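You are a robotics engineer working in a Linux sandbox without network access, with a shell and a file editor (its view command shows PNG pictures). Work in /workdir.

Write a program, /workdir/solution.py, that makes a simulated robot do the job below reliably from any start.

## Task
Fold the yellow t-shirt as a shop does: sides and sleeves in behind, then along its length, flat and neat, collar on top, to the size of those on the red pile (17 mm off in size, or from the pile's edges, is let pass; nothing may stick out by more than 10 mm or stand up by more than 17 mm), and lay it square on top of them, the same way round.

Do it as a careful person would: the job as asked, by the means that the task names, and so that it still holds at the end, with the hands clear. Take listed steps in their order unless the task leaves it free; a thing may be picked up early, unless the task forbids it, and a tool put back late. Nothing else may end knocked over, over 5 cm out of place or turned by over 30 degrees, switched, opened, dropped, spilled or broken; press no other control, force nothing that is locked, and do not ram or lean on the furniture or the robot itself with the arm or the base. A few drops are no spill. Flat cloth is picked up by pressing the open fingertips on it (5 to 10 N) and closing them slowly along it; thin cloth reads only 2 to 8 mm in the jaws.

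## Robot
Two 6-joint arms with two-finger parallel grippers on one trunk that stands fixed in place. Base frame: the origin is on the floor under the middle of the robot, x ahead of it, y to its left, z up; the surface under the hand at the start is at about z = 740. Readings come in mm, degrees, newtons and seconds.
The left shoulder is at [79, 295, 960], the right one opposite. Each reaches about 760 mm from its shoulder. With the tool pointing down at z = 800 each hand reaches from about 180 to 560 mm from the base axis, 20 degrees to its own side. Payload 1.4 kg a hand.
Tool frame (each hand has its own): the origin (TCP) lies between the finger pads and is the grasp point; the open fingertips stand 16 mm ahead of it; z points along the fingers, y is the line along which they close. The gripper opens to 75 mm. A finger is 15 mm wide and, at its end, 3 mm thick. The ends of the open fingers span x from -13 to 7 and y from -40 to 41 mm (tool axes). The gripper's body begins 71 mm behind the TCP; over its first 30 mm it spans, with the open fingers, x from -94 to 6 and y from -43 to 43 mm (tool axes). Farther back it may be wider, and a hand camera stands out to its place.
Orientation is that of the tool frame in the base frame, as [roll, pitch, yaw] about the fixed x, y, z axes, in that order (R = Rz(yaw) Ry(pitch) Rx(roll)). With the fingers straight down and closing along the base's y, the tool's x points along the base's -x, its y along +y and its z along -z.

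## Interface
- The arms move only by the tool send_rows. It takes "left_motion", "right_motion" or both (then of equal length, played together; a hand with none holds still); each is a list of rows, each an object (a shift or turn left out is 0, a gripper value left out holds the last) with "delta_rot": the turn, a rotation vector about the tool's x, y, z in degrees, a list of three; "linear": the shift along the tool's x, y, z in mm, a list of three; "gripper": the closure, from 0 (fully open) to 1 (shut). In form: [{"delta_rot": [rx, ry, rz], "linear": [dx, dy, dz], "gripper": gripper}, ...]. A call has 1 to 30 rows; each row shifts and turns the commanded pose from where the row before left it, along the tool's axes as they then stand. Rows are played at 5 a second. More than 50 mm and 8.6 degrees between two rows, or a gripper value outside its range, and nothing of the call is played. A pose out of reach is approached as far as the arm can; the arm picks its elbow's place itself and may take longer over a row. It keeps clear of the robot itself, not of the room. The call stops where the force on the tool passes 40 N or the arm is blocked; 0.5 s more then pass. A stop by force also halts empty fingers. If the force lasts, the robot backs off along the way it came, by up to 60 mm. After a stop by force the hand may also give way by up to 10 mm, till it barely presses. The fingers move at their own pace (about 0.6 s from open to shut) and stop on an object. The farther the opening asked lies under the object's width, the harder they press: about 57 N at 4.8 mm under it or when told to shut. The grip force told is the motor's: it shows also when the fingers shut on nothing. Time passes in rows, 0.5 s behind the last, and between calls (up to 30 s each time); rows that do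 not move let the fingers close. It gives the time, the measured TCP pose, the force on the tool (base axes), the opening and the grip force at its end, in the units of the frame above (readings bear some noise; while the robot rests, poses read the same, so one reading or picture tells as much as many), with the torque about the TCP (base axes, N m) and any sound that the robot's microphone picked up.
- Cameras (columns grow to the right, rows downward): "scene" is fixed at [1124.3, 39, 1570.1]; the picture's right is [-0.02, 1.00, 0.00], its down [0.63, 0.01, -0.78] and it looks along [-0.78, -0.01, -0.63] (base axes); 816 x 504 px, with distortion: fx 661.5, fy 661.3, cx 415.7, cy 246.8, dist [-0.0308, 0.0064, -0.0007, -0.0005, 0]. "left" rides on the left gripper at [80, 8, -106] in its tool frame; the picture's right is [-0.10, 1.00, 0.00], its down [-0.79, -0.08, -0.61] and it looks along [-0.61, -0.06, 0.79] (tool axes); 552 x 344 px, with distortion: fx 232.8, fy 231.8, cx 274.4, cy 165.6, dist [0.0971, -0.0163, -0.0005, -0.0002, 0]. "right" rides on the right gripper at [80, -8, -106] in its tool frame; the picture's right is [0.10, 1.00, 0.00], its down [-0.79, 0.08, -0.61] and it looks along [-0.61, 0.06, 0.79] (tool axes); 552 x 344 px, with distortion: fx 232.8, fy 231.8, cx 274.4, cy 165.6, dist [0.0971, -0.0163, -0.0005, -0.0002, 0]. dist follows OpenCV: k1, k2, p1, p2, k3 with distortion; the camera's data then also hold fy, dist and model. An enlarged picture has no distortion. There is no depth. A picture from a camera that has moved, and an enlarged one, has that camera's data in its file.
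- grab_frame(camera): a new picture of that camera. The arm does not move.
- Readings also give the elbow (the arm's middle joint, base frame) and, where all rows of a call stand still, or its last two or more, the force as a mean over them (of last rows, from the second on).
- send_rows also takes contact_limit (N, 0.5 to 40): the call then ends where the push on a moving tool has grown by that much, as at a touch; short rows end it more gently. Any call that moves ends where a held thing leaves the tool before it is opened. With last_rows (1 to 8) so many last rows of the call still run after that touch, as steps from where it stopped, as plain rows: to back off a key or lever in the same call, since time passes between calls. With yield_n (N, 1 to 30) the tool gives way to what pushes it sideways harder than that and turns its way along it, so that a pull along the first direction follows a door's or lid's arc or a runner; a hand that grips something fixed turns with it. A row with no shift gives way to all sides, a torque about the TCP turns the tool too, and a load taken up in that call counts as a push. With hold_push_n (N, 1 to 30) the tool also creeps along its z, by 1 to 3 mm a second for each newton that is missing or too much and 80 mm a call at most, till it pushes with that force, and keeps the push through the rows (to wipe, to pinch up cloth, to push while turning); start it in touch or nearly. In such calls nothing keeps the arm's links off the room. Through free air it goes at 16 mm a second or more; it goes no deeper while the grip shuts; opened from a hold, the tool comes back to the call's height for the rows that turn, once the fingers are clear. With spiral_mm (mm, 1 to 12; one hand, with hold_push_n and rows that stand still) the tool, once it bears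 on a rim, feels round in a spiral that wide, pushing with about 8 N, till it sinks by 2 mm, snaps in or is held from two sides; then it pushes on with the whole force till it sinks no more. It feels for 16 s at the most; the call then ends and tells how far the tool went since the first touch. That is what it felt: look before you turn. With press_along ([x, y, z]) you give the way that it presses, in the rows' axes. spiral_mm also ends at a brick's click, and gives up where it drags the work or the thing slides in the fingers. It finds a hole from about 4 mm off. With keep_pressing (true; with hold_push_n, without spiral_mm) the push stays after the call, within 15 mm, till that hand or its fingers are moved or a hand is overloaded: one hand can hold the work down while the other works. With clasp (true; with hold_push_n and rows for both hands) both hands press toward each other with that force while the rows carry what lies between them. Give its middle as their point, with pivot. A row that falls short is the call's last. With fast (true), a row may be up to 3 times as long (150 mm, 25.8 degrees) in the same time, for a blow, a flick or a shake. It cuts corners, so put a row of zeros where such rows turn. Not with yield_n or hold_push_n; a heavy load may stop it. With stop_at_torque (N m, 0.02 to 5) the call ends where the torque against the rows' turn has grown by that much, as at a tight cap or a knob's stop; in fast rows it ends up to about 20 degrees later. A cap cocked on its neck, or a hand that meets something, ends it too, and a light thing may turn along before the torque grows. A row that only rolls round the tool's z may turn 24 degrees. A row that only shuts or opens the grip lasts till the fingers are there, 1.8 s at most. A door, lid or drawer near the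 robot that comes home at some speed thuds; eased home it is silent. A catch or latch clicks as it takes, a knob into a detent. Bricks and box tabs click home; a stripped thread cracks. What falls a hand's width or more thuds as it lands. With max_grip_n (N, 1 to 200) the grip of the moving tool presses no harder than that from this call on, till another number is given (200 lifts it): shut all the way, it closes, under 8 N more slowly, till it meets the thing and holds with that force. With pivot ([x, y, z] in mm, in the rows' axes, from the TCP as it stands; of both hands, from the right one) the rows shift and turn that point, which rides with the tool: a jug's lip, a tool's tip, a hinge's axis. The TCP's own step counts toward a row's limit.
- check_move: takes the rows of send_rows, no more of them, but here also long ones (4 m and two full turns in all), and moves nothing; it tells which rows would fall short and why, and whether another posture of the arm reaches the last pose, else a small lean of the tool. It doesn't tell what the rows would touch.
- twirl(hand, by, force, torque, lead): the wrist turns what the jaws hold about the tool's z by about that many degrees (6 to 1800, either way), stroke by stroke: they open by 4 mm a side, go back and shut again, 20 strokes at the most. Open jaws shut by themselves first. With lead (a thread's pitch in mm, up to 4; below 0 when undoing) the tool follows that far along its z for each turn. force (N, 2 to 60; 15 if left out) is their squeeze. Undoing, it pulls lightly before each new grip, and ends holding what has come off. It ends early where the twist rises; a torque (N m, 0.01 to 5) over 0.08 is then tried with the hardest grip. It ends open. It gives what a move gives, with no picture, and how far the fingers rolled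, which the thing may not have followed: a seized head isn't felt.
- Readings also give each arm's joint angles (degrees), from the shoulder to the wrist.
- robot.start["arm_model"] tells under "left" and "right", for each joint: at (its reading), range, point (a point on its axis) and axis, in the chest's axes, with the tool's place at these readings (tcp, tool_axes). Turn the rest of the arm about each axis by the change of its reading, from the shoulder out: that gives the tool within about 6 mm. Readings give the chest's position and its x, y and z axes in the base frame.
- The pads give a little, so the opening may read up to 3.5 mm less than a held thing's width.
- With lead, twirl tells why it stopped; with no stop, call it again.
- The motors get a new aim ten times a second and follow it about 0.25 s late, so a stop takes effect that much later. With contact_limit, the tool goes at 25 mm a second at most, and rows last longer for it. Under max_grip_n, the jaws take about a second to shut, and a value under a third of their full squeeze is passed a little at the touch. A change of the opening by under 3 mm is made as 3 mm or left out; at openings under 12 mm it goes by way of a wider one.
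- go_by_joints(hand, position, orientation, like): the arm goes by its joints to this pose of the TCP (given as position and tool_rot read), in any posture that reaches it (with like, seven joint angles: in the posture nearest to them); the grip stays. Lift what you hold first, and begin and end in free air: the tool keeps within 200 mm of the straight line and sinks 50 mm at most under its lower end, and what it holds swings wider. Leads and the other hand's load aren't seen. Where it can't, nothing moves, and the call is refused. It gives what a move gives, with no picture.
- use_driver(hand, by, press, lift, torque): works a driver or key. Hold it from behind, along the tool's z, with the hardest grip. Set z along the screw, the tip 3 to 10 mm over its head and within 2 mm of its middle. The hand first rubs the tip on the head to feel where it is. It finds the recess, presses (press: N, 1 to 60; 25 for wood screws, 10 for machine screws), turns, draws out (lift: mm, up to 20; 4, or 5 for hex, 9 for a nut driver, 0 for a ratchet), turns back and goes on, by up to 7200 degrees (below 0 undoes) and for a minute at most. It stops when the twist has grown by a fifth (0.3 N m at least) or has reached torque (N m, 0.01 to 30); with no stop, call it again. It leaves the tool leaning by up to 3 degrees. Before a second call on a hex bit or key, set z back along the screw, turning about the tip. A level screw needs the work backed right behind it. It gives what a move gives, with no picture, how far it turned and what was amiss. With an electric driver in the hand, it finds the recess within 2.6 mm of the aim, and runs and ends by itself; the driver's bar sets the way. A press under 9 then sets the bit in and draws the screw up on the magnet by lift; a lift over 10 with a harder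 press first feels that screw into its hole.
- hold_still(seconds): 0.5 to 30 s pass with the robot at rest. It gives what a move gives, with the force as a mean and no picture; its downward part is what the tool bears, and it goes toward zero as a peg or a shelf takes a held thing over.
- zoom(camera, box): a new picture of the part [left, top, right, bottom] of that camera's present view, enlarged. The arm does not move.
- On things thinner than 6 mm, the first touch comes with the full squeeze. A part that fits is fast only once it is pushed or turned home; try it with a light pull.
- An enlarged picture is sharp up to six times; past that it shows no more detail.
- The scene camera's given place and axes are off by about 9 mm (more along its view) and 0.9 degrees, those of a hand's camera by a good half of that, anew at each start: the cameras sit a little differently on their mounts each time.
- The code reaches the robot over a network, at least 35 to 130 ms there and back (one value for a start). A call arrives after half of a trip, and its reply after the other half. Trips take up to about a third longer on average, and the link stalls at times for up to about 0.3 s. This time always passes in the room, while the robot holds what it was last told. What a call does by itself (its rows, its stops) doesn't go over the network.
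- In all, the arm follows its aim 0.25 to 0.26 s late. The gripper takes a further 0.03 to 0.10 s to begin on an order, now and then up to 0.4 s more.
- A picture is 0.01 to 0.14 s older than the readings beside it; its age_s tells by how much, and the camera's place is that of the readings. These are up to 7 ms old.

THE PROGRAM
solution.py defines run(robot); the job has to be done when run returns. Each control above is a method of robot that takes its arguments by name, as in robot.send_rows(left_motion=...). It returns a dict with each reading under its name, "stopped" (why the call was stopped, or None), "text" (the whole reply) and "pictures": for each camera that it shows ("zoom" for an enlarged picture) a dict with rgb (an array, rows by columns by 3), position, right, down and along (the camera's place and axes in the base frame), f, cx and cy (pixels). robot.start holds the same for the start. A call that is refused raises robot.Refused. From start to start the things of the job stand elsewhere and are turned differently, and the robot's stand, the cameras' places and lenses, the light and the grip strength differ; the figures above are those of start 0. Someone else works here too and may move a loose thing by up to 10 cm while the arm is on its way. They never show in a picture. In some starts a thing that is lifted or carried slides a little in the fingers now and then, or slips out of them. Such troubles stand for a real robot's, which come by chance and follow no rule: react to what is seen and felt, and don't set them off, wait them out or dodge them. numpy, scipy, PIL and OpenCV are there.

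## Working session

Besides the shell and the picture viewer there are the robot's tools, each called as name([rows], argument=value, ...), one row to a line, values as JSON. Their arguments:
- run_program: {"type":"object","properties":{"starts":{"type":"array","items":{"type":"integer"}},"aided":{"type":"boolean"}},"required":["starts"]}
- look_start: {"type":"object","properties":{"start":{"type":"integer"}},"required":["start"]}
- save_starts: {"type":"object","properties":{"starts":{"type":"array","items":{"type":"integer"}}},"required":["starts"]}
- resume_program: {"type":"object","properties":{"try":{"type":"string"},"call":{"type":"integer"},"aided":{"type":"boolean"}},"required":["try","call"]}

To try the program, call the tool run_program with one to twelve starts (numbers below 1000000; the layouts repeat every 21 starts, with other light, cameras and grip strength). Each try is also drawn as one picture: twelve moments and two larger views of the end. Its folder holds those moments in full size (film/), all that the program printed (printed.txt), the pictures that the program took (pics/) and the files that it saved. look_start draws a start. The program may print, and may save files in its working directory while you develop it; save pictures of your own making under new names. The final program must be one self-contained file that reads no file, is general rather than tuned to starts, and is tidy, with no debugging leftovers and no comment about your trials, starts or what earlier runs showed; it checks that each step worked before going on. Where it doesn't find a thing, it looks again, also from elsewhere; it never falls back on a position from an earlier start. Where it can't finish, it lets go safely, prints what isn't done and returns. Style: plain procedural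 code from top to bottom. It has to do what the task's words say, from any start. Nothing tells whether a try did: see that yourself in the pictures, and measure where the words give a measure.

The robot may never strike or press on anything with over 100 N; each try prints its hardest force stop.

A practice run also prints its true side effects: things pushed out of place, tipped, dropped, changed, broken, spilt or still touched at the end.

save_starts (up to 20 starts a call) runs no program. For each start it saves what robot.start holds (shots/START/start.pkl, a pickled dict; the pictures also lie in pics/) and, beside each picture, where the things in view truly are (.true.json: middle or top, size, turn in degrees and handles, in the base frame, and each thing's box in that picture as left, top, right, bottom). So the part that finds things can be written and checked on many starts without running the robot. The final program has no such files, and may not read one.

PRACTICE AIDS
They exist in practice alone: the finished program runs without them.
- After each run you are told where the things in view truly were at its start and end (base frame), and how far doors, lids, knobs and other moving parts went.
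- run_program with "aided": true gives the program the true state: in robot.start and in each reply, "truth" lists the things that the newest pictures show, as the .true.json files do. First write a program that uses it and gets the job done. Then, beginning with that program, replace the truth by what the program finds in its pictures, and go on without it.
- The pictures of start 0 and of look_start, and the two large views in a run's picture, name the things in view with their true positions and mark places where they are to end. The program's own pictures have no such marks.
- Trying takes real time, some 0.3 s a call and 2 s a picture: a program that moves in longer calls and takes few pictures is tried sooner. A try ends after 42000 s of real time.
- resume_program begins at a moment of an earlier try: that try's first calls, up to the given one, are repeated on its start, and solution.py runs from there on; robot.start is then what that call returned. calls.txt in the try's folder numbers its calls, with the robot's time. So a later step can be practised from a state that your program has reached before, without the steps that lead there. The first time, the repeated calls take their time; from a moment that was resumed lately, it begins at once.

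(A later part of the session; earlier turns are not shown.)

View /workdir/view/a.png

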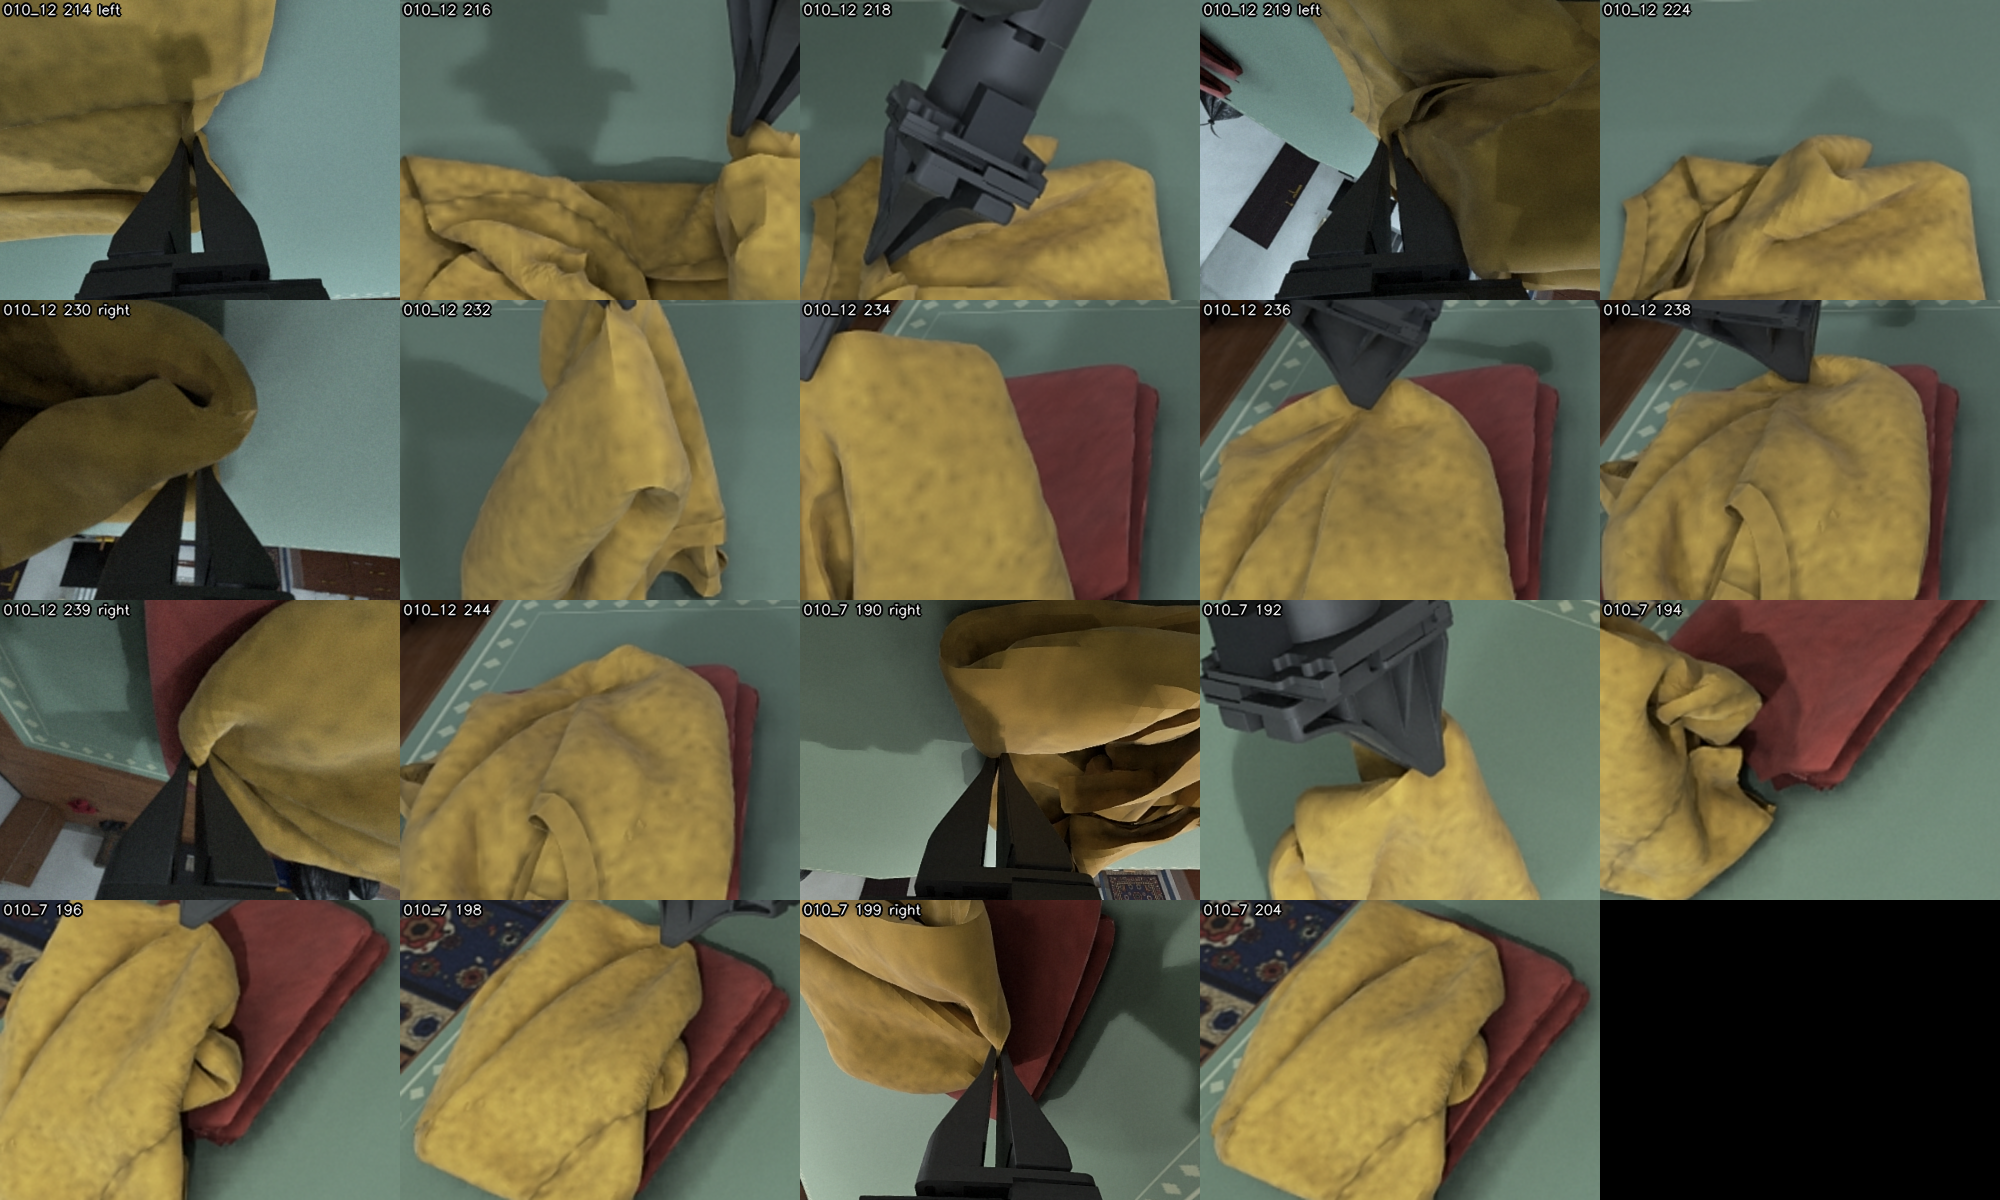

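```bash
cd /workdir; ls; ls dev dev/parts; wc -l dev/parts/*.py dev/x3.py; ls runs | tail -30; nproc; free -g
```

```text
dev
pics
runs
shots
solution.py
start0
view
dev:
__pycache__
build.py
cal0.py
cal1.py
cal2.py
dbg.py
kin.py
layouts.pkl
lib.py
mot0.py
parts
parts_old1
py
rec.py
sheet.py
show.py
t_carry.py
t_close.py
t_cuff.py
t_feas.py
t_fric.py
t_lay.py
t_match.py
t_pile.py
t_plan.py
t_scene.py
t_x3.py
vis0.py
x1.py
x2.py
x3.py

dev/parts:
p0_head.py
p1_arm.py
p2_sight.py
p2z_shape.py
p3_hands.py
p4_spread.py
p5_fold.py
   84 dev/parts/p0_head.py
  213 dev/parts/p1_arm.py
  387 dev/parts/p2_sight.py
   97 dev/parts/p2z_shape.py
  192 dev/parts/p3_hands.py
  161 dev/parts/p4_spread.py
   78 dev/parts/p5_fold.py
  112 dev/x3.py
 1324 total
006_start20
006_start3
006_start4
006_start5
007_start1
007_start10
007_start12
007_start15
007_start18
007_start2
007_start4
007_start5
007_start6
007_start7
007_start8
007_start9
008_start1
009_start1
010_start1
010_start10
010_start12
010_start15
010_start18
010_start2
010_start4
010_start5
010_start6
010_start7
010_start8
010_start9
2
               total        used        free      shared  buff/cache   available
Mem:               3           0           2           0           0           3
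Swap:              0           0           0
```

```bash
cd /workdir/dev; cat parts/p0_head.py parts/p1_arm.py parts/p2_sight.py
```

```text
"""Spread a crumpled yellow t-shirt, fold it as a shop does and lay it on the red pile.

Lengths are in mm and angles in degrees; places are in the robot's base frame.
"""
import itertools
from types import SimpleNamespace

import cv2
import numpy as np
from scipy import ndimage
from scipy.optimize import least_squares, minimize
from scipy.spatial import cKDTree
from scipy.spatial.transform import Rotation

HANDS = ("left", "right")
SIDE = {"left": 1, "right": -1}
OTHER = {"left": "right", "right": "left"}
TABLE_HEIGHT = 740.0


class GiveUp(Exception):
    """A step could not be done; the text says which."""


# ---------------------------------------------------------------- geometry

def turn(axis, degrees):
    """Rotation matrices about x, y or z (axis 0, 1 or 2)."""
    a = np.radians(np.asarray(degrees, float))
    i, j = (axis + 1) % 3, (axis + 2) % 3
    m = np.zeros(a.shape + (3, 3))
    m[..., axis, axis] = 1
    m[..., i, i] = m[..., j, j] = np.cos(a)
    m[..., j, i] = np.sin(a)
    m[..., i, j] = -np.sin(a)
    return m


def twist(vector):
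    return Rotation.from_rotvec(vector, degrees=True).as_matrix()


def length(v):
    return np.linalg.norm(v, axis=-1)


def unit(v):
    return v / np.maximum(length(v), 1e-9)[..., None]


def bearing(v):
    return np.degrees(np.arctan2(v[..., 1], v[..., 0]))


def heading(degrees):
    a = np.radians(degrees)
    return np.stack([np.cos(a), np.sin(a)], -1)


def wrap(degrees, period=360):
    return (degrees + period / 2) % period - period / 2


def at_height(xy, z):
    xy = np.asarray(xy, float)
    return np.stack(np.broadcast_arrays(xy[..., 0], xy[..., 1], z), -1)


def to_table(pose, points):
    """Points given in a flat frame (x, y, turn), as places on the table."""
    return np.asarray(points, float) @ turn(2, pose[2])[:2, :2].T + pose[:2]


def from_table(pose, points):
    return (np.asarray(points, float) - pose[:2]) @ turn(2, pose[2])[:2, :2]


def between(a, b, count):
    """So many even steps from a, left out, to b."""
    return np.linspace(a, b, max(int(np.ceil(count)), 1) + 1)[1:]


def disk(radius):
    return cv2.getStructuringElement(cv2.MORPH_ELLIPSE, (2 * radius + 1, 2 * radius + 1))
# ---------------------------------------------------------------- the arms

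JOINT_LOW = np.array([-148.0, -88, 24, -88, 20, -118])
JOINT_HIGH = np.array([173.0, 118, 175, 88, 160, 118])
STIFFNESS = np.array([80.0, 80, 80, 10, 10, 10])         # N m per radian
UPPER_ARM, FOREARM, FOREARM_CRANK, WRIST = 264.0, 252.3, 13.76, 73.8
WRIST_TO_TIP = np.array([47.0, 0, 182.5])                # tool axes; the tip is midway between the fingertips
TIP_TO_TCP = np.array([-3.0, 0, -16])
FULL_OPENING = 75.0
PLATFORM = np.array([[-60.0, -420, 833], [180, 420, 893]])
# Balls that cover a gripper and its camera: place from the tip in tool axes, and radius.
HAND_BALLS = np.array([[77.0, 0, -122, 20], [30, 0, -140, 16], [-47, 0, -135, 34], [-12, 30, -98, 16],
                       [-12, -30, -98, 16], [-82, 30, -98, 16], [-82, -30, -98, 16], [-18, 0, -55, 18]])
BALL_RADII = np.r_[[40.0, 40, 52, 40, 40, 42, 40, 36], HAND_BALLS[:, 3]]
PARKED = np.array([-55.0, -15, 95, 75, 90, 0])


def arm_model(hand, errors):
    """An arm with these errors: of its joints (offset, sag, play), of its camera and of its root."""
    offset, sag, play, camera_shift, camera_turn, shift, tilt = np.split(errors, [6, 12, 18, 21, 24, 27])
    return SimpleNamespace(side=SIDE[hand], root=[60, 300 * SIDE[hand], 960] + shift, upright=twist(np.r_[tilt, 0]),
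                           offset=offset, sag=sag, play=play, camera_shift=camera_shift, camera_turn=camera_turn)


AS_TOLD = {hand: arm_model(hand, np.zeros(29)) for hand in HANDS}


def arm_chain(arm, q):
    """For joint angles: a point on each joint's axis, the axes, the tip's place and the tool's axes."""
    q, s = np.moveaxis(np.asarray(q, float), -1, 0), arm.side
    plane = arm.upright @ turn(2, -s * q[0])
    shoulder = arm.root + 20 * plane[..., 0]
    elbow = shoulder + UPPER_ARM * (plane @ turn(1, q[1]))[..., 2]
    knuckle = elbow + FOREARM * (plane @ turn(1, q[1] + q[2] - FOREARM_CRANK))[..., 2]
    pitched = plane @ turn(1, q[1] + q[2] + q[3])
    wrist = knuckle + WRIST * pitched[..., 2]
    tool = pitched @ turn(0, -s * (q[4] - 90)) @ turn(2, -s * q[5])
    points = np.stack([shoulder - 20 * plane[..., 0], shoulder, elbow, knuckle, wrist, wrist], -2)
    axes = np.stack([-s * plane[..., 2]] + 3 * [plane[..., 1]] + [-s * pitched[..., 0], -s * tool[..., 2]], -2)
    return points, axes, wrist + tool @ WRIST_TO_TIP, tool


def tip_pose(arm, q):
    return arm_chain(arm, q)[2:]


def joints_for(arm, tip, tool):
    """Joint angles for a pose; beyond the arm's reach the elbow comes out straight, outside its range."""
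    s = arm.side
    wrist = (tip - tool @ WRIST_TO_TIP - arm.root) @ arm.upright
    swing = bearing(wrist)
    m = turn(2, -swing) @ (arm.upright.T @ tool)
    pitch = (np.arctan2(m[..., 0, 2], m[..., 2, 2]) + 1) % (2 * np.pi) - 1
    out = length(wrist[..., :2]) - 20 - WRIST * np.sin(pitch)
    up = wrist[..., 2] - WRIST * np.cos(pitch)
    bend = np.arccos(np.clip((out ** 2 + up ** 2 - UPPER_ARM ** 2 - FOREARM ** 2) / (2 * UPPER_ARM * FOREARM), -1, 1))
    shoulder = np.degrees(np.arctan2(out, up) - np.arctan2(FOREARM * np.sin(bend), UPPER_ARM + FOREARM * np.cos(bend)))
    elbow = np.degrees(bend) + FOREARM_CRANK
    return np.stack([-s * swing, shoulder, elbow, np.degrees(pitch) - shoulder - elbow,
                     90 + s * np.degrees(np.arcsin(np.clip(m[..., 1, 2], -1, 1))),
                     -s * np.degrees(np.arctan2(m[..., 1, 0], m[..., 1, 1]))], -1)


def pointing_down(yaw, lean=0.0, roll=0.0):
    """Tool axes with the fingers down and leaning toward yaw; with no roll the jaws close across that way."""
    return turn(2, yaw) @ turn(1, 180 - np.asarray(lean, float)) @ turn(2, roll)


def joint_room(arm, q):
    return np.minimum(q - arm.offset - JOINT_LOW, JOINT_HIGH - q + arm.offset).min(-1)


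def arm_balls(arm, q):
    points, axes, tip, tool = arm_chain(arm, q)
    _, shoulder, elbow, knuckle, wrist, _ = np.moveaxis(points, -2, 0)
    links = [(2 * shoulder + elbow) / 3, (shoulder + 2 * elbow) / 3, elbow, (2 * elbow + knuckle) / 3,
             (elbow + 2 * knuckle) / 3, knuckle, wrist + 60 * arm.side * axes[..., 4, :], wrist]
    return np.concatenate([np.stack(links, -2), tip[..., None, :] + HAND_BALLS[:, :3] @ np.swapaxes(tool, -1, -2)], -2)


def room_around(balls, floor):
    """Least gap from an arm to the robot's platform and to the level `floor`."""
    outside = np.maximum(np.maximum(PLATFORM[0] - balls, balls - PLATFORM[1]), 0)
    return (np.minimum(length(outside) - 14, balls[..., 2] - floor) - BALL_RADII)[..., 2:].min(-1)


def room_between(balls, others):
    squares = (balls ** 2).sum(-1)[..., None] + (others ** 2).sum(-1)[..., None, :] - 2 * balls @ np.swapaxes(others, -1, -2)
    return (np.sqrt(np.abs(squares)) - BALL_RADII[:, None] - BALL_RADII).min((-1, -2))


def weight_torques(arm, q):
    """Torque of the arm's own weight about each joint, N m."""
    points, axes, _, tool = arm_chain(arm, q)
    _, shoulder, elbow, knuckle, wrist, _ = np.moveaxis(points, -2, 0)
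    masses = [(1.4, (shoulder + elbow) / 2), (0.95, (elbow + knuckle) / 2), (0.46, 0.2 * knuckle + 0.8 * wrist),
              (0.38, wrist), (0.7, wrist + tool @ [5, 0, 80])]
    return sum((np.cross(place[..., None, :] - points, [0, 0, -0.00981 * mass]) * axes).sum(-1) * (np.arange(6) <= link)
               for link, (mass, place) in enumerate(masses, 1))


def joint_error(arm, torques):
    """How far the joints truly stand from their readings."""
    return arm.offset + arm.sag * torques + arm.play * np.tanh(torques / 0.05)


def pushing(arm, q, force):
    """The joint aim with which the soft arm, held at q, pushes its tip with this force."""
    points, axes, tip, _ = arm_chain(arm, q)
    return q + np.degrees((np.cross(tip[..., None, :] - points, force) * axes).sum(-1) / 1000 / STIFFNESS)


def as_read(arm, q):
    return q - joint_error(arm, weight_torques(arm, q))


def as_true(arm, q):
    return q + joint_error(arm, weight_torques(arm, q))


def read_joints(reply, hand):
    tool = Rotation.from_euler("xyz", reply[hand + "_tool_rot"], degrees=True).as_matrix()
    return joints_for(AS_TOLD[hand], reply[hand + "_position"] - tool @ TIP_TO_TCP, tool)


def joints_now(bot, hand):
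    return as_true(bot.arms[hand], read_joints(bot.reply, hand))


def joints_aimed(bot, hand):
    return as_true(bot.arms[hand], bot.aim[hand])


def tip_now(bot, hand):
    return tip_pose(bot.arms[hand], joints_now(bot, hand))[0]


def row_steps(hand, path):
    """Shifts and turns of the TCP, in its own axes, along a path of joint angles."""
    tip, tool = tip_pose(AS_TOLD[hand], path)
    back = np.swapaxes(tool[:-1], 1, 2)
    shifts = (back @ np.diff(tip + tool @ TIP_TO_TCP, axis=0)[..., None])[..., 0]
    return shifts, Rotation.from_matrix(back @ tool[1:]).as_rotvec(degrees=True)


def play(bot, paths, openings=(), speed=220.0):
    """Move the hands together through true joint angles, with an opening (or None) for each step.

    Steps too long for one row at this speed (mm a second, one for all steps or for each) are divided.
    Tells whether the move ran to its end.
    """
    count = max(len(path) for path in paths.values())
    paths = {hand: np.vstack([bot.aim[hand], as_read(bot.arms[hand], np.array(path))])[np.minimum(np.arange(count + 1), len(path))]
             for hand, path in paths.items()}
    parts = np.ones(count, int)
    for hand, path in paths.items():
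        path[1:] = np.clip(path[1:], JOINT_LOW, JOINT_HIGH - 1.5)
        shifts, turns = row_steps(hand, path)
        parts = np.maximum(parts, np.ceil(np.maximum(5 * length(shifts) / speed, length(turns) / 17) - 0.1).astype(int))
    rows = {}
    for hand, path in paths.items():
        fine = np.vstack([path[:1]] + [between(a, b, n) for a, b, n in zip(path, path[1:], parts)])
        rows[hand] = [{"linear": s.tolist(), "delta_rot": t.tolist()} for s, t in zip(*row_steps(hand, fine))]
        for index, opening in zip(np.cumsum(parts) - parts, openings):
            if opening is not None:
                rows[hand][index]["gripper"] = float(1 - opening / FULL_OPENING)
        bot.aim[hand] = path[-1]
    fast = any(length(row["linear"]) > 49.9 or length(row["delta_rot"]) > 8.55 for hand in rows for row in rows[hand])
    for first in range(0, parts.sum(), 30):
        bot.reply = bot.robot.send_rows(**{hand + "_motion": rows[hand][first:first + 30] for hand in rows}, fast=bool(fast))
        if bot.reply["stopped"] or "out of reach" in bot.reply["text"]:
            for hand in rows:
                bot.aim[hand] = read_joints(bot.reply, hand)
                bot.aim_lost.add(hand)
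            return False
    return True


def travel(bot, goals, opening=None):
    """Bring hands through free air to these joint angles, by a way on which the arms meet nothing."""
    ways = {}
    for hand, arm in bot.arms.items():
        start = joints_aimed(bot, hand)
        goal = goals.get(hand, start)
        middle = (start + goal) / 2
        raised = np.r_[middle[0], middle[1] - 15, middle[2:]]
        drawn_in = np.r_[min(middle[0], 10), 0, 90, 70, 90, middle[5]]
        ways[hand] = []
        for via in [middle, raised, start, goal, drawn_in] if hand in goals else [start]:
            q = np.vstack([start, between(start, via, 8), between(via, goal, 8)])
            balls = arm_balls(arm, q)
            gaps = [room_around(balls, bot.table_z + 60), tip_pose(arm, q)[0][:, 2] - bot.table_z - 130]
            ways[hand].append(SimpleNamespace(q=q, balls=balls, gaps=gaps))

    def shortfall(pair):
        gaps = [room_between(pair[0].balls, pair[1].balls) - 25] + pair[0].gaps + pair[1].gaps
        return round(sum(max(min(gap[0], gap[-1], 0) - gap.min(), 0) for gap in gaps) / 3)

    best = dict(zip(HANDS, min(itertools.product(ways["left"], ways["right"]), key=shortfall)))
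    return play(bot, {hand: best[hand].q[[4, 8, 12, 16]] for hand in goals}, [opening], 480)


def regain_aim(bot):
    """After a move that was cut short the commanded pose is unknown: command a known one."""
    for hand in sorted(bot.aim_lost):
        tip, tool = tip_pose(AS_TOLD[hand], bot.aim[hand])
        try:
            bot.reply = bot.robot.go_by_joints(hand=hand, position=(tip + tool @ TIP_TO_TCP).tolist(),
                                               orientation=Rotation.from_matrix(tool).as_euler("xyz", degrees=True).tolist(),
                                               like=bot.reply[hand + "_joint angles"])
            bot.aim_lost.discard(hand)
        except bot.robot.Refused:
            bot.aim[hand] = read_joints(bot.reply, hand)
# ---------------------------------------------------------------- cameras

TABLE_TINT = np.array([0.175, 0.125])                    # log green over red, and over blue
# What the open gripper hides in the left hand's picture; the right hand's is its mirror image.
GRIPPER_OUTLINE = np.array([[205, 128], [228, 135], [228, 272], [268, 272], [272, 240], [328, 240], [316, 135],
                            [340, 118], [385, 175], [455, 225], [508, 288], [462, 344], [120, 344], [58, 280],
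                            [110, 220], [170, 178]])
FINGERTIPS = np.array([[1.5, -39.5, 0], [1.5, 39.5, 0]])  # from the tip, with the gripper open
# Expected errors of an arm, in the order of arm_model, and their spread.
ARM_ERRORS = np.r_[np.zeros(6), 0, 0.05, 0.05, 0.3, 0.2, 0.2, 0, 0.1, 0.1, 0.1, 0.1, 0.15, np.zeros(9), 0, -0.9]
ARM_SPREAD = np.r_[[0.35] * 3, 2.5, 2, 2.5, 1e-3, 0.03, 0.04, 0.12, 0.15, 0.1, 1e-3, [0.05] * 5, [4] * 3, [0.35] * 3,
                   [20] * 3, 0.25, 0.3]
MID_POSTURE = np.array([0.0, 30, 105, 45, 90, 0])        # here the readings place the tip best
SCENE_SPREAD = np.r_[[7.0] * 3, [0.7] * 3]


def gripper_mask(hand):
    outline = GRIPPER_OUTLINE if hand == "left" else np.c_[549 - GRIPPER_OUTLINE[:, 0], GRIPPER_OUTLINE[:, 1]]
    return cv2.fillPoly(np.zeros((344, 552), np.uint8), [outline], 1) > 0


def tints(rgb):
    level = np.log(cv2.GaussianBlur(rgb.astype(np.float32), (0, 0), 0.7) + 4)
    return level[..., 1] - level[..., 0], level[..., 1] - level[..., 2], np.exp(level[..., 1])


def colour_cast(rgb):
    """A camera's cast, judged by the green of the table."""
    over_red, over_blue, light = tints(rgb)
    table = (over_red + over_blue > 0.2) & (over_red > 0.06) & (over_blue > 0) & (light > 70)
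    if table.sum() < 500:
        return np.zeros(2)
    return np.array([np.median(over_red[table]), np.median(over_blue[table])]) - TABLE_TINT


def colour_masks(rgb, cast):
    """Three layers: where a picture shows the table, the yellow shirt and the red shirts."""
    over_red, over_blue, light = tints(rgb)
    over_red, over_blue = over_red - cast[0], over_blue - cast[1]
    table = (over_red + over_blue > 0.16) & (over_red > -0.01) & (over_blue > 0.02) & (over_blue < 0.33) & (light > 45)
< truncated lines 338-393 >
...y + 24, x - 28:x + 28, 1] for view in bot.views if view.camera == hand], 75, 0)
        labels, _ = ndimage.label(light < (np.median(light[:8]) + np.percentile(light[-8:], 15)) / 2)
        rows, columns = np.nonzero((labels > 0) & (labels == labels[-1, light[-1].argmin()]))
        if len(rows) > 20 and rows[0] > 0:
            found[finger] = x - 28 + columns[:5].mean(), y - 24.5 + rows[:5].mean()
    return found


def make_view(bot, camera, picture):
    lens = {key: picture[key] for key in ("f", "fy", "cx", "cy", "dist") if key in picture}
    view = SimpleNamespace(camera=camera, lens=lens, rgb=picture["rgb"], told=told_pose(picture), nudge=np.zeros(3),
                           masks=colour_masks(picture["rgb"], bot.casts[camera]))
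    if camera in HANDS:
        view.q = read_joints(bot.reply, camera)
        view.torques = weight_torques(AS_TOLD[camera], view.q)
    return view


def whole_view(bot, camera, picture):
    """A camera's whole picture, with the marks in it that serve to calibrate."""
    view = make_view(bot, camera, picture)
    hidden = gripper_mask(camera) if camera in HANDS else np.zeros(view.rgb.shape[:2], bool)
    view.rim = table_rim(view.lens, view.masks[..., 0].copy(), hidden)
    return view


def snap(bot, camera):
    return whole_view(bot, camera, bot.robot.grab_frame(camera=camera)["pictures"][camera])


def camera_pose(bot, view, arm=None):
    """The true place and axes of the camera that took a view."""
    if view.camera not in HANDS:
        return view.told[0] + bot.scene_errors[:3], view.told[1] @ twist(bot.scene_errors[3:] + view.nudge)
    arm = arm or bot.arms[view.camera]
    tip, tool = tip_pose(arm, view.q + joint_error(arm, view.torques))
    place, axes = bot.mounts[view.camera]
    return tip + tool @ (place + arm.camera_shift), tool @ axes @ twist(arm.camera_turn + view.nudge)


# ---------------------------------------------------------------- calibration on the table's rim

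# Postures, the same for both arms, that work every joint while the cameras see the table.
SURVEY = np.array([[-45.0, -5, 135, 10, 120, -105], [-25, 30, 40, 55, 65, -105], [15, 35, 60, 75, 65, -90],
                   [25, 10, 35, 80, 85, -80], [0, 30, 75, 50, 60, -60], [-50, 25, 95, 80, 45, -30],
                   [35, -15, 75, 75, 65, -35], [20, 0, 90, 70, 55, 5], [30, -15, 105, 80, 100, 40],
                   [10, 50, 40, 60, 110, 70]])[::-1]


def rim_on_table(bot, view):
    """Middles and outward bearings of a view's stretches of rim."""
    place, axes = camera_pose(bot, view)
    ends = on_level(place, view.rim @ axes.T, bot.table_z)
    return ends.mean(1), bearing(ends[:, 1] - ends[:, 0]) - 90


def rim_sides(bot, view):
    return np.round((rim_on_table(bot, view)[1] - bot.table[0]) / 90).astype(int) % 4


def guess_table(bot):
    """The table as its turn and the distances of its four edges from the origin."""
    middles, outward = (np.concatenate(x) for x in zip(*(rim_on_table(bot, view) for view in bot.views)))
    middles, outward = middles[length(middles) < 1600], outward[length(middles) < 1600]
    if len(middles) < 40:
        raise GiveUp("the table's edges were not found")
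    angle = max(range(-45, 45), key=lambda a: np.exp(-(wrap(outward - a, 90) / 5) ** 2).sum())
    reaches = []
    for side in angle + 90 * np.arange(4):
        along = np.abs(wrap(outward - side)) < 15
        reaches.append(np.median(middles[along] @ heading(side)) if along.sum() > 5 else 3000.0)
    bot.table = np.array([angle] + reaches)


def rim_misfit(place, axes, rim, sides, table, table_z):
    """By what angle, in radians, rays to the rim from cameras at these places miss the table's edges."""
    outward = table[0] + 90 * sides
    normals = unit(np.cross(at_height(heading(outward) * table[1 + sides, None], table_z) - place, at_height(heading(outward + 90), 0)))
    return ((axes @ rim[..., None])[..., 0] * normals).sum(1)


def calibrate(bot, tolerances):
    """Fit the errors of both arms and all cameras, and the table's place, to the rim and fingertips seen so far."""
    spread = np.r_[ARM_SPREAD, ARM_SPREAD, SCENE_SPREAD, 20, [300] * 4, 1.5]
    expected = np.r_[ARM_ERRORS, ARM_ERRORS, np.zeros(6), bot.table, TABLE_HEIGHT]
    owned = {"left": np.arange(29), "right": np.arange(29, 58), "scene": np.arange(58, 64)}
    x = np.r_[bot.errors, bot.table, bot.table_z]

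    def misfit(x, camera):
        views = [view for view in bot.views if view.camera == camera]
        errors, firm = x[owned[camera]], []
        if camera in HANDS:
            arm, (place, axes) = arm_model(camera, errors), bot.mounts[camera]
            fingertips = pixels_of(bot.lenses[camera], (FINGERTIPS - place - arm.camera_shift) @ axes @ twist(arm.camera_turn))
            off_reading = tip_pose(arm, as_true(arm, MID_POSTURE))[0] - tip_pose(AS_TOLD[camera], MID_POSTURE)[0]
            firm = np.r_[np.nan_to_num(fingertips - bot.fingertips[camera]).ravel(), off_reading / 3]
            places, turns = camera_pose(bot, SimpleNamespace(camera=camera, nudge=0, q=np.array([view.q for view in views]),
                                                             torques=np.array([view.torques for view in views])), arm)
        else:
            places, turns = (np.array([views[0].told[0] + errors[:3]]), np.array([views[0].told[1] @ twist(errors[3:])]))
        owner = np.repeat(np.arange(len(views)), [len(view.rim) for view in views])
        rim = np.vstack([view.rim[:, 0] for view in views])
        return np.r_[rim_misfit(places[owner], turns[owner], rim, sides[camera], x[64:69], x[69]) * views[0].lens["f"], firm]

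    for tolerance in tolerances:
        sides = {camera: np.concatenate([rim_sides(bot, view) for view in bot.views if view.camera == camera]) for camera in owned}
        normal, gradient = np.eye(len(x)), (x - expected) / spread
        for camera, own in owned.items():
            now = misfit(x, camera)
            slopes = np.zeros((len(now), len(x)))
            for column in np.r_[own, 64:70]:
                slopes[:, column] = (misfit(x + 1e-4 * spread * (np.arange(len(x)) == column), camera) - now) / 1e-4
            weights = 0.5 / tolerance ** 2 / (1 + (now / tolerance) ** 2) ** 2
            weights[len(sides[camera]):] = 1 / (1 + (now[len(sides[camera]):] / 15) ** 2)
            normal += slopes.T * weights @ slopes
            gradient += slopes.T * weights @ now
        x = x - spread * np.linalg.solve(normal, gradient)
        set_errors(bot, x[:64])
        bot.table, bot.table_z = x[64:69], x[69]


def set_errors(bot, errors):
    bot.errors, bot.scene_errors = errors, errors[58:]
    bot.arms = {"left": arm_model("left", errors[:29]), "right": arm_model("right", errors[29:58])}


def settle_view(bot, view):
    """Take out what play in the joints has left of a single view's error."""
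    sides = rim_sides(bot, view)

    def misfit(nudge):
        view.nudge = nudge
        return np.r_[rim_misfit(*camera_pose(bot, view), view.rim[:, 0], sides, bot.table, bot.table_z) * view.lens["f"], nudge / 0.2]

    view.nudge = least_squares(misfit, np.zeros(3), loss="cauchy", f_scale=1.5, max_nfev=12).x


def table_room(bot, points):
    """How far points lie inside the table's rim."""
    return (bot.table[1:] - points @ heading(bot.table[0] + 90 * np.arange(4)).T).min(-1)


def wake(robot):
    """All that the program knows about the robot, set up from the start's readings."""
    start = robot.start
    bot = SimpleNamespace(robot=robot, reply=start, aim={hand: read_joints(start, hand) for hand in HANDS}, aim_lost=set(),
                          table=None, table_z=TABLE_HEIGHT, pile=None, mounts={}, lenses={}, fingertips={},
                          casts={camera: colour_cast(picture["rgb"]) for camera, picture in start["pictures"].items()})
    set_errors(bot, np.r_[ARM_ERRORS, ARM_ERRORS, np.zeros(6)])
    for hand in HANDS:
        tip, tool = tip_pose(AS_TOLD[hand], bot.aim[hand])
        place, axes = told_pose(start["pictures"][hand])
        bot.mounts[hand] = tool.T @ (place - tip), tool.T @ axes
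        bot.lenses[hand] = start["pictures"][hand]
    bot.views = [whole_view(bot, camera, picture) for camera, picture in start["pictures"].items()]
    bot.lookouts = {hand: lookouts(hand) for hand in HANDS}
    return bot


def survey(bot):
    for posture in SURVEY:
        travel(bot, {hand: posture for hand in HANDS}, FULL_OPENING)
        bot.views += [snap(bot, hand) for hand in HANDS]
    bot.fingertips = {hand: fingertip_pixels(bot, hand) for hand in HANDS}
    guess_table(bot)
    calibrate(bot, (20, 12, 7, 4, 2, 1.2, 1))


# ---------------------------------------------------------------- the table seen from above

CELL = 2.0
MAP_ORIGIN = np.array([-200.0, -900.0])
MAP_SHAPE = (600, 900)


def map_points(cells):
    return MAP_ORIGIN + CELL * np.asarray(cells, float)


def map_value(layer, points):
    return ndimage.map_coordinates(layer, np.moveaxis((points - MAP_ORIGIN) / CELL, -1, 0), order=1, output=float, mode="nearest")


def lookouts(hand):
    """Postures from which a hand can look, high above the table and on its own side of the robot."""
    q = np.random.default_rng(0).uniform([-75, -30, 30, 30, 35, -110], [45, 60, 130, 82, 145, 110], (12000, 6))
    balls = arm_balls(AS_TOLD[hand], q)
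    tip, tool = tip_pose(AS_TOLD[hand], q)
    return q[(room_around(balls, 930) > 10) & (tip[:, 2] > 930) & ((SIDE[hand] * balls[..., 1] - BALL_RADII).min(1) > 20)
             & (SIDE[hand] * tip[:, 1] > 60) & (balls[:, 5:, 0].min(1) > 90) & (tool[:, 2, 2] < -0.6)][:2500]


def sight_quality(bot, hand, postures, points):
    """How well a hand's camera sees each point from each posture: 0 for not at all, 1 for straight from above."""
    tip, tool = tip_pose(bot.arms[hand], postures)
    place = tip + tool @ bot.mounts[hand][0]
    sight = points - place[:, None]
    clear = np.pad(~ndimage.binary_dilation(gripper_mask(hand), iterations=5)[10:-10, 10:-10], 10)
    x, y = np.moveaxis(np.clip(pixels_of(bot.lenses[hand], sight @ (tool @ bot.mounts[hand][1])), 0, [551, 343]).astype(int), -1, 0)
    seen = clear[y, x]
    for z in PLATFORM[:, 2]:
        crossing = place[:, None, :2] + sight[..., :2] * (z - place[:, None, 2:]) / sight[..., 2:]
        seen &= ((crossing < PLATFORM[0, :2]) | (crossing > PLATFORM[1, :2])).any(-1)
    return seen * (0.3 + 0.7 * (sight[..., 2] / length(sight)) ** 2)


def look_at(bot, points, views, hands=HANDS):
    """New views of places on the table, from the postures that add most to the given views.

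    Gives none where these already show the places about as well as they can be seen.
    """
    points = at_height(points[np.linspace(0, len(points) - 1, 120).astype(int)], bot.table_z)
    quality = {hand: sight_quality(bot, hand, bot.lookouts[hand], points) for hand in hands}
    covered = {hand: np.zeros(len(points)) for hand in HANDS}
    for view in views:
        if view.camera in HANDS:
            seen = sight_quality(bot, view.camera, as_true(bot.arms[view.camera], view.q)[None], points)[0]
            covered[view.camera] = np.maximum(covered[view.camera], seen)
    best = np.max([quality[hand].max(0) for hand in hands], 0)
    if len(views) > 3 and (np.maximum(*covered.values()) < 0.78 * best).sum() < 2:
        return []
    goals = {}
    for hand in sorted(hands, key=lambda h: -quality[h].sum(1).max()):
        gain = (np.maximum(quality[hand] - np.maximum(*covered.values()), 0) ** 1.5
                + 0.1 * np.maximum(quality[hand] - covered[hand], 0) + 0.02 * quality[hand]).sum(1)
        goals[hand] = bot.lookouts[hand][gain.argmax()]
        covered[hand] = np.maximum(covered[hand], quality[hand][gain.argmax()])
    travel(bot, goals, FULL_OPENING)
    if hands == HANDS:
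        regain_aim(bot)
    new = [snap(bot, hand) for hand in hands]
    if len(bot.views) < 50 and hands == HANDS:
        bot.views += new
        calibrate(bot, (1,))
    for view in new:
        settle_view(bot, view)
    return new


def seen_at(bot, view, layer, points):
    """What a layer of a view shows at a grid of points in space; 0 outside the picture."""
    place, axes = camera_pose(bot, view)
    pixels = pixels_of(view.lens, (points - place.astype(np.float32)) @ axes.astype(np.float32))
    return cv2.remap(layer, pixels.astype(np.float32), None, cv2.INTER_LINEAR)


def colour_map(bot, views, colour, z):
    """The largest patch at height z that some view shows in a colour (1 yellow, 2 red) and none shows as bare table."""
    points = at_height(map_points(np.moveaxis(np.indices(MAP_SHAPE), 0, -1)), z).astype(np.float32)
    shown = np.zeros(MAP_SHAPE + (3,), bool)
    for view in views:
        masks = view.masks.copy()
        if view.camera not in HANDS:
            masks[..., 0] = cv2.erode(masks[..., 0], disk(2))
        shown |= seen_at(bot, view, masks, points) > [230, 127, 127]
    patch = shown[..., colour] & ~shown[..., 0] & (table_room(bot, points[..., :2]) > (12 if colour == 2 else -8))
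    patch = cv2.morphologyEx(patch.astype(np.uint8), cv2.MORPH_CLOSE, disk(1))
    labels, count = ndimage.label(cv2.morphologyEx(patch, cv2.MORPH_OPEN, disk(1)))
    largest = 1 + np.argmax(np.bincount(labels.ravel(), minlength=2)[1:])
    return ndimage.binary_fill_holes(labels == largest)


def outline_of(patch):
    """The rim of a patch as points about 4 mm apart, counter-clockwise."""
    contour = max(cv2.findContours(patch.astype(np.uint8), cv2.RETR_EXTERNAL, cv2.CHAIN_APPROX_NONE)[0], key=len)
    return map_points(ndimage.gaussian_filter1d(contour[:, 0, ::-1].astype(float), 1, axis=0, mode="wrap"))[::2]


def shape_of(patch):
    """A patch with its outline, its cells and a map of the distance from it (below 0 inside)."""
    inside, outside = (cv2.distanceTransform(x.astype(np.uint8), cv2.DIST_L2, 5) for x in (patch, ~patch))
    return SimpleNamespace(patch=patch, outline=outline_of(patch), points=map_points(np.argwhere(patch)),
                           distance=CELL * np.where(patch, 0.5 - inside, outside - 0.5))


def find_patch(bot, colour, z, near, name):
    """Look for a coloured thing round the points `near`, or all over the table; look again till it is seen whole."""
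    everywhere = np.mgrid[100:800:35, -750:750:35].reshape(2, -1).T.astype(float)
    everywhere = everywhere[table_room(bot, everywhere) > 0]
    views, shape = [], None
    for _ in range(6):
        new = look_at(bot, everywhere if near is None else near, views)
        if not new:
            break
        views += new if views else [snap(bot, "scene")] + new
        patch = colour_map(bot, views, colour, z)
        shape = shape_of(patch) if patch.sum() * CELL ** 2 > 8000 else None
        near = None if shape is None else map_points(np.argwhere(np.abs(shape.distance - 10) < 15))
    if shape is None:
        raise GiveUp(f"the {name} was not found")
    shape.views = views
    return shape
```

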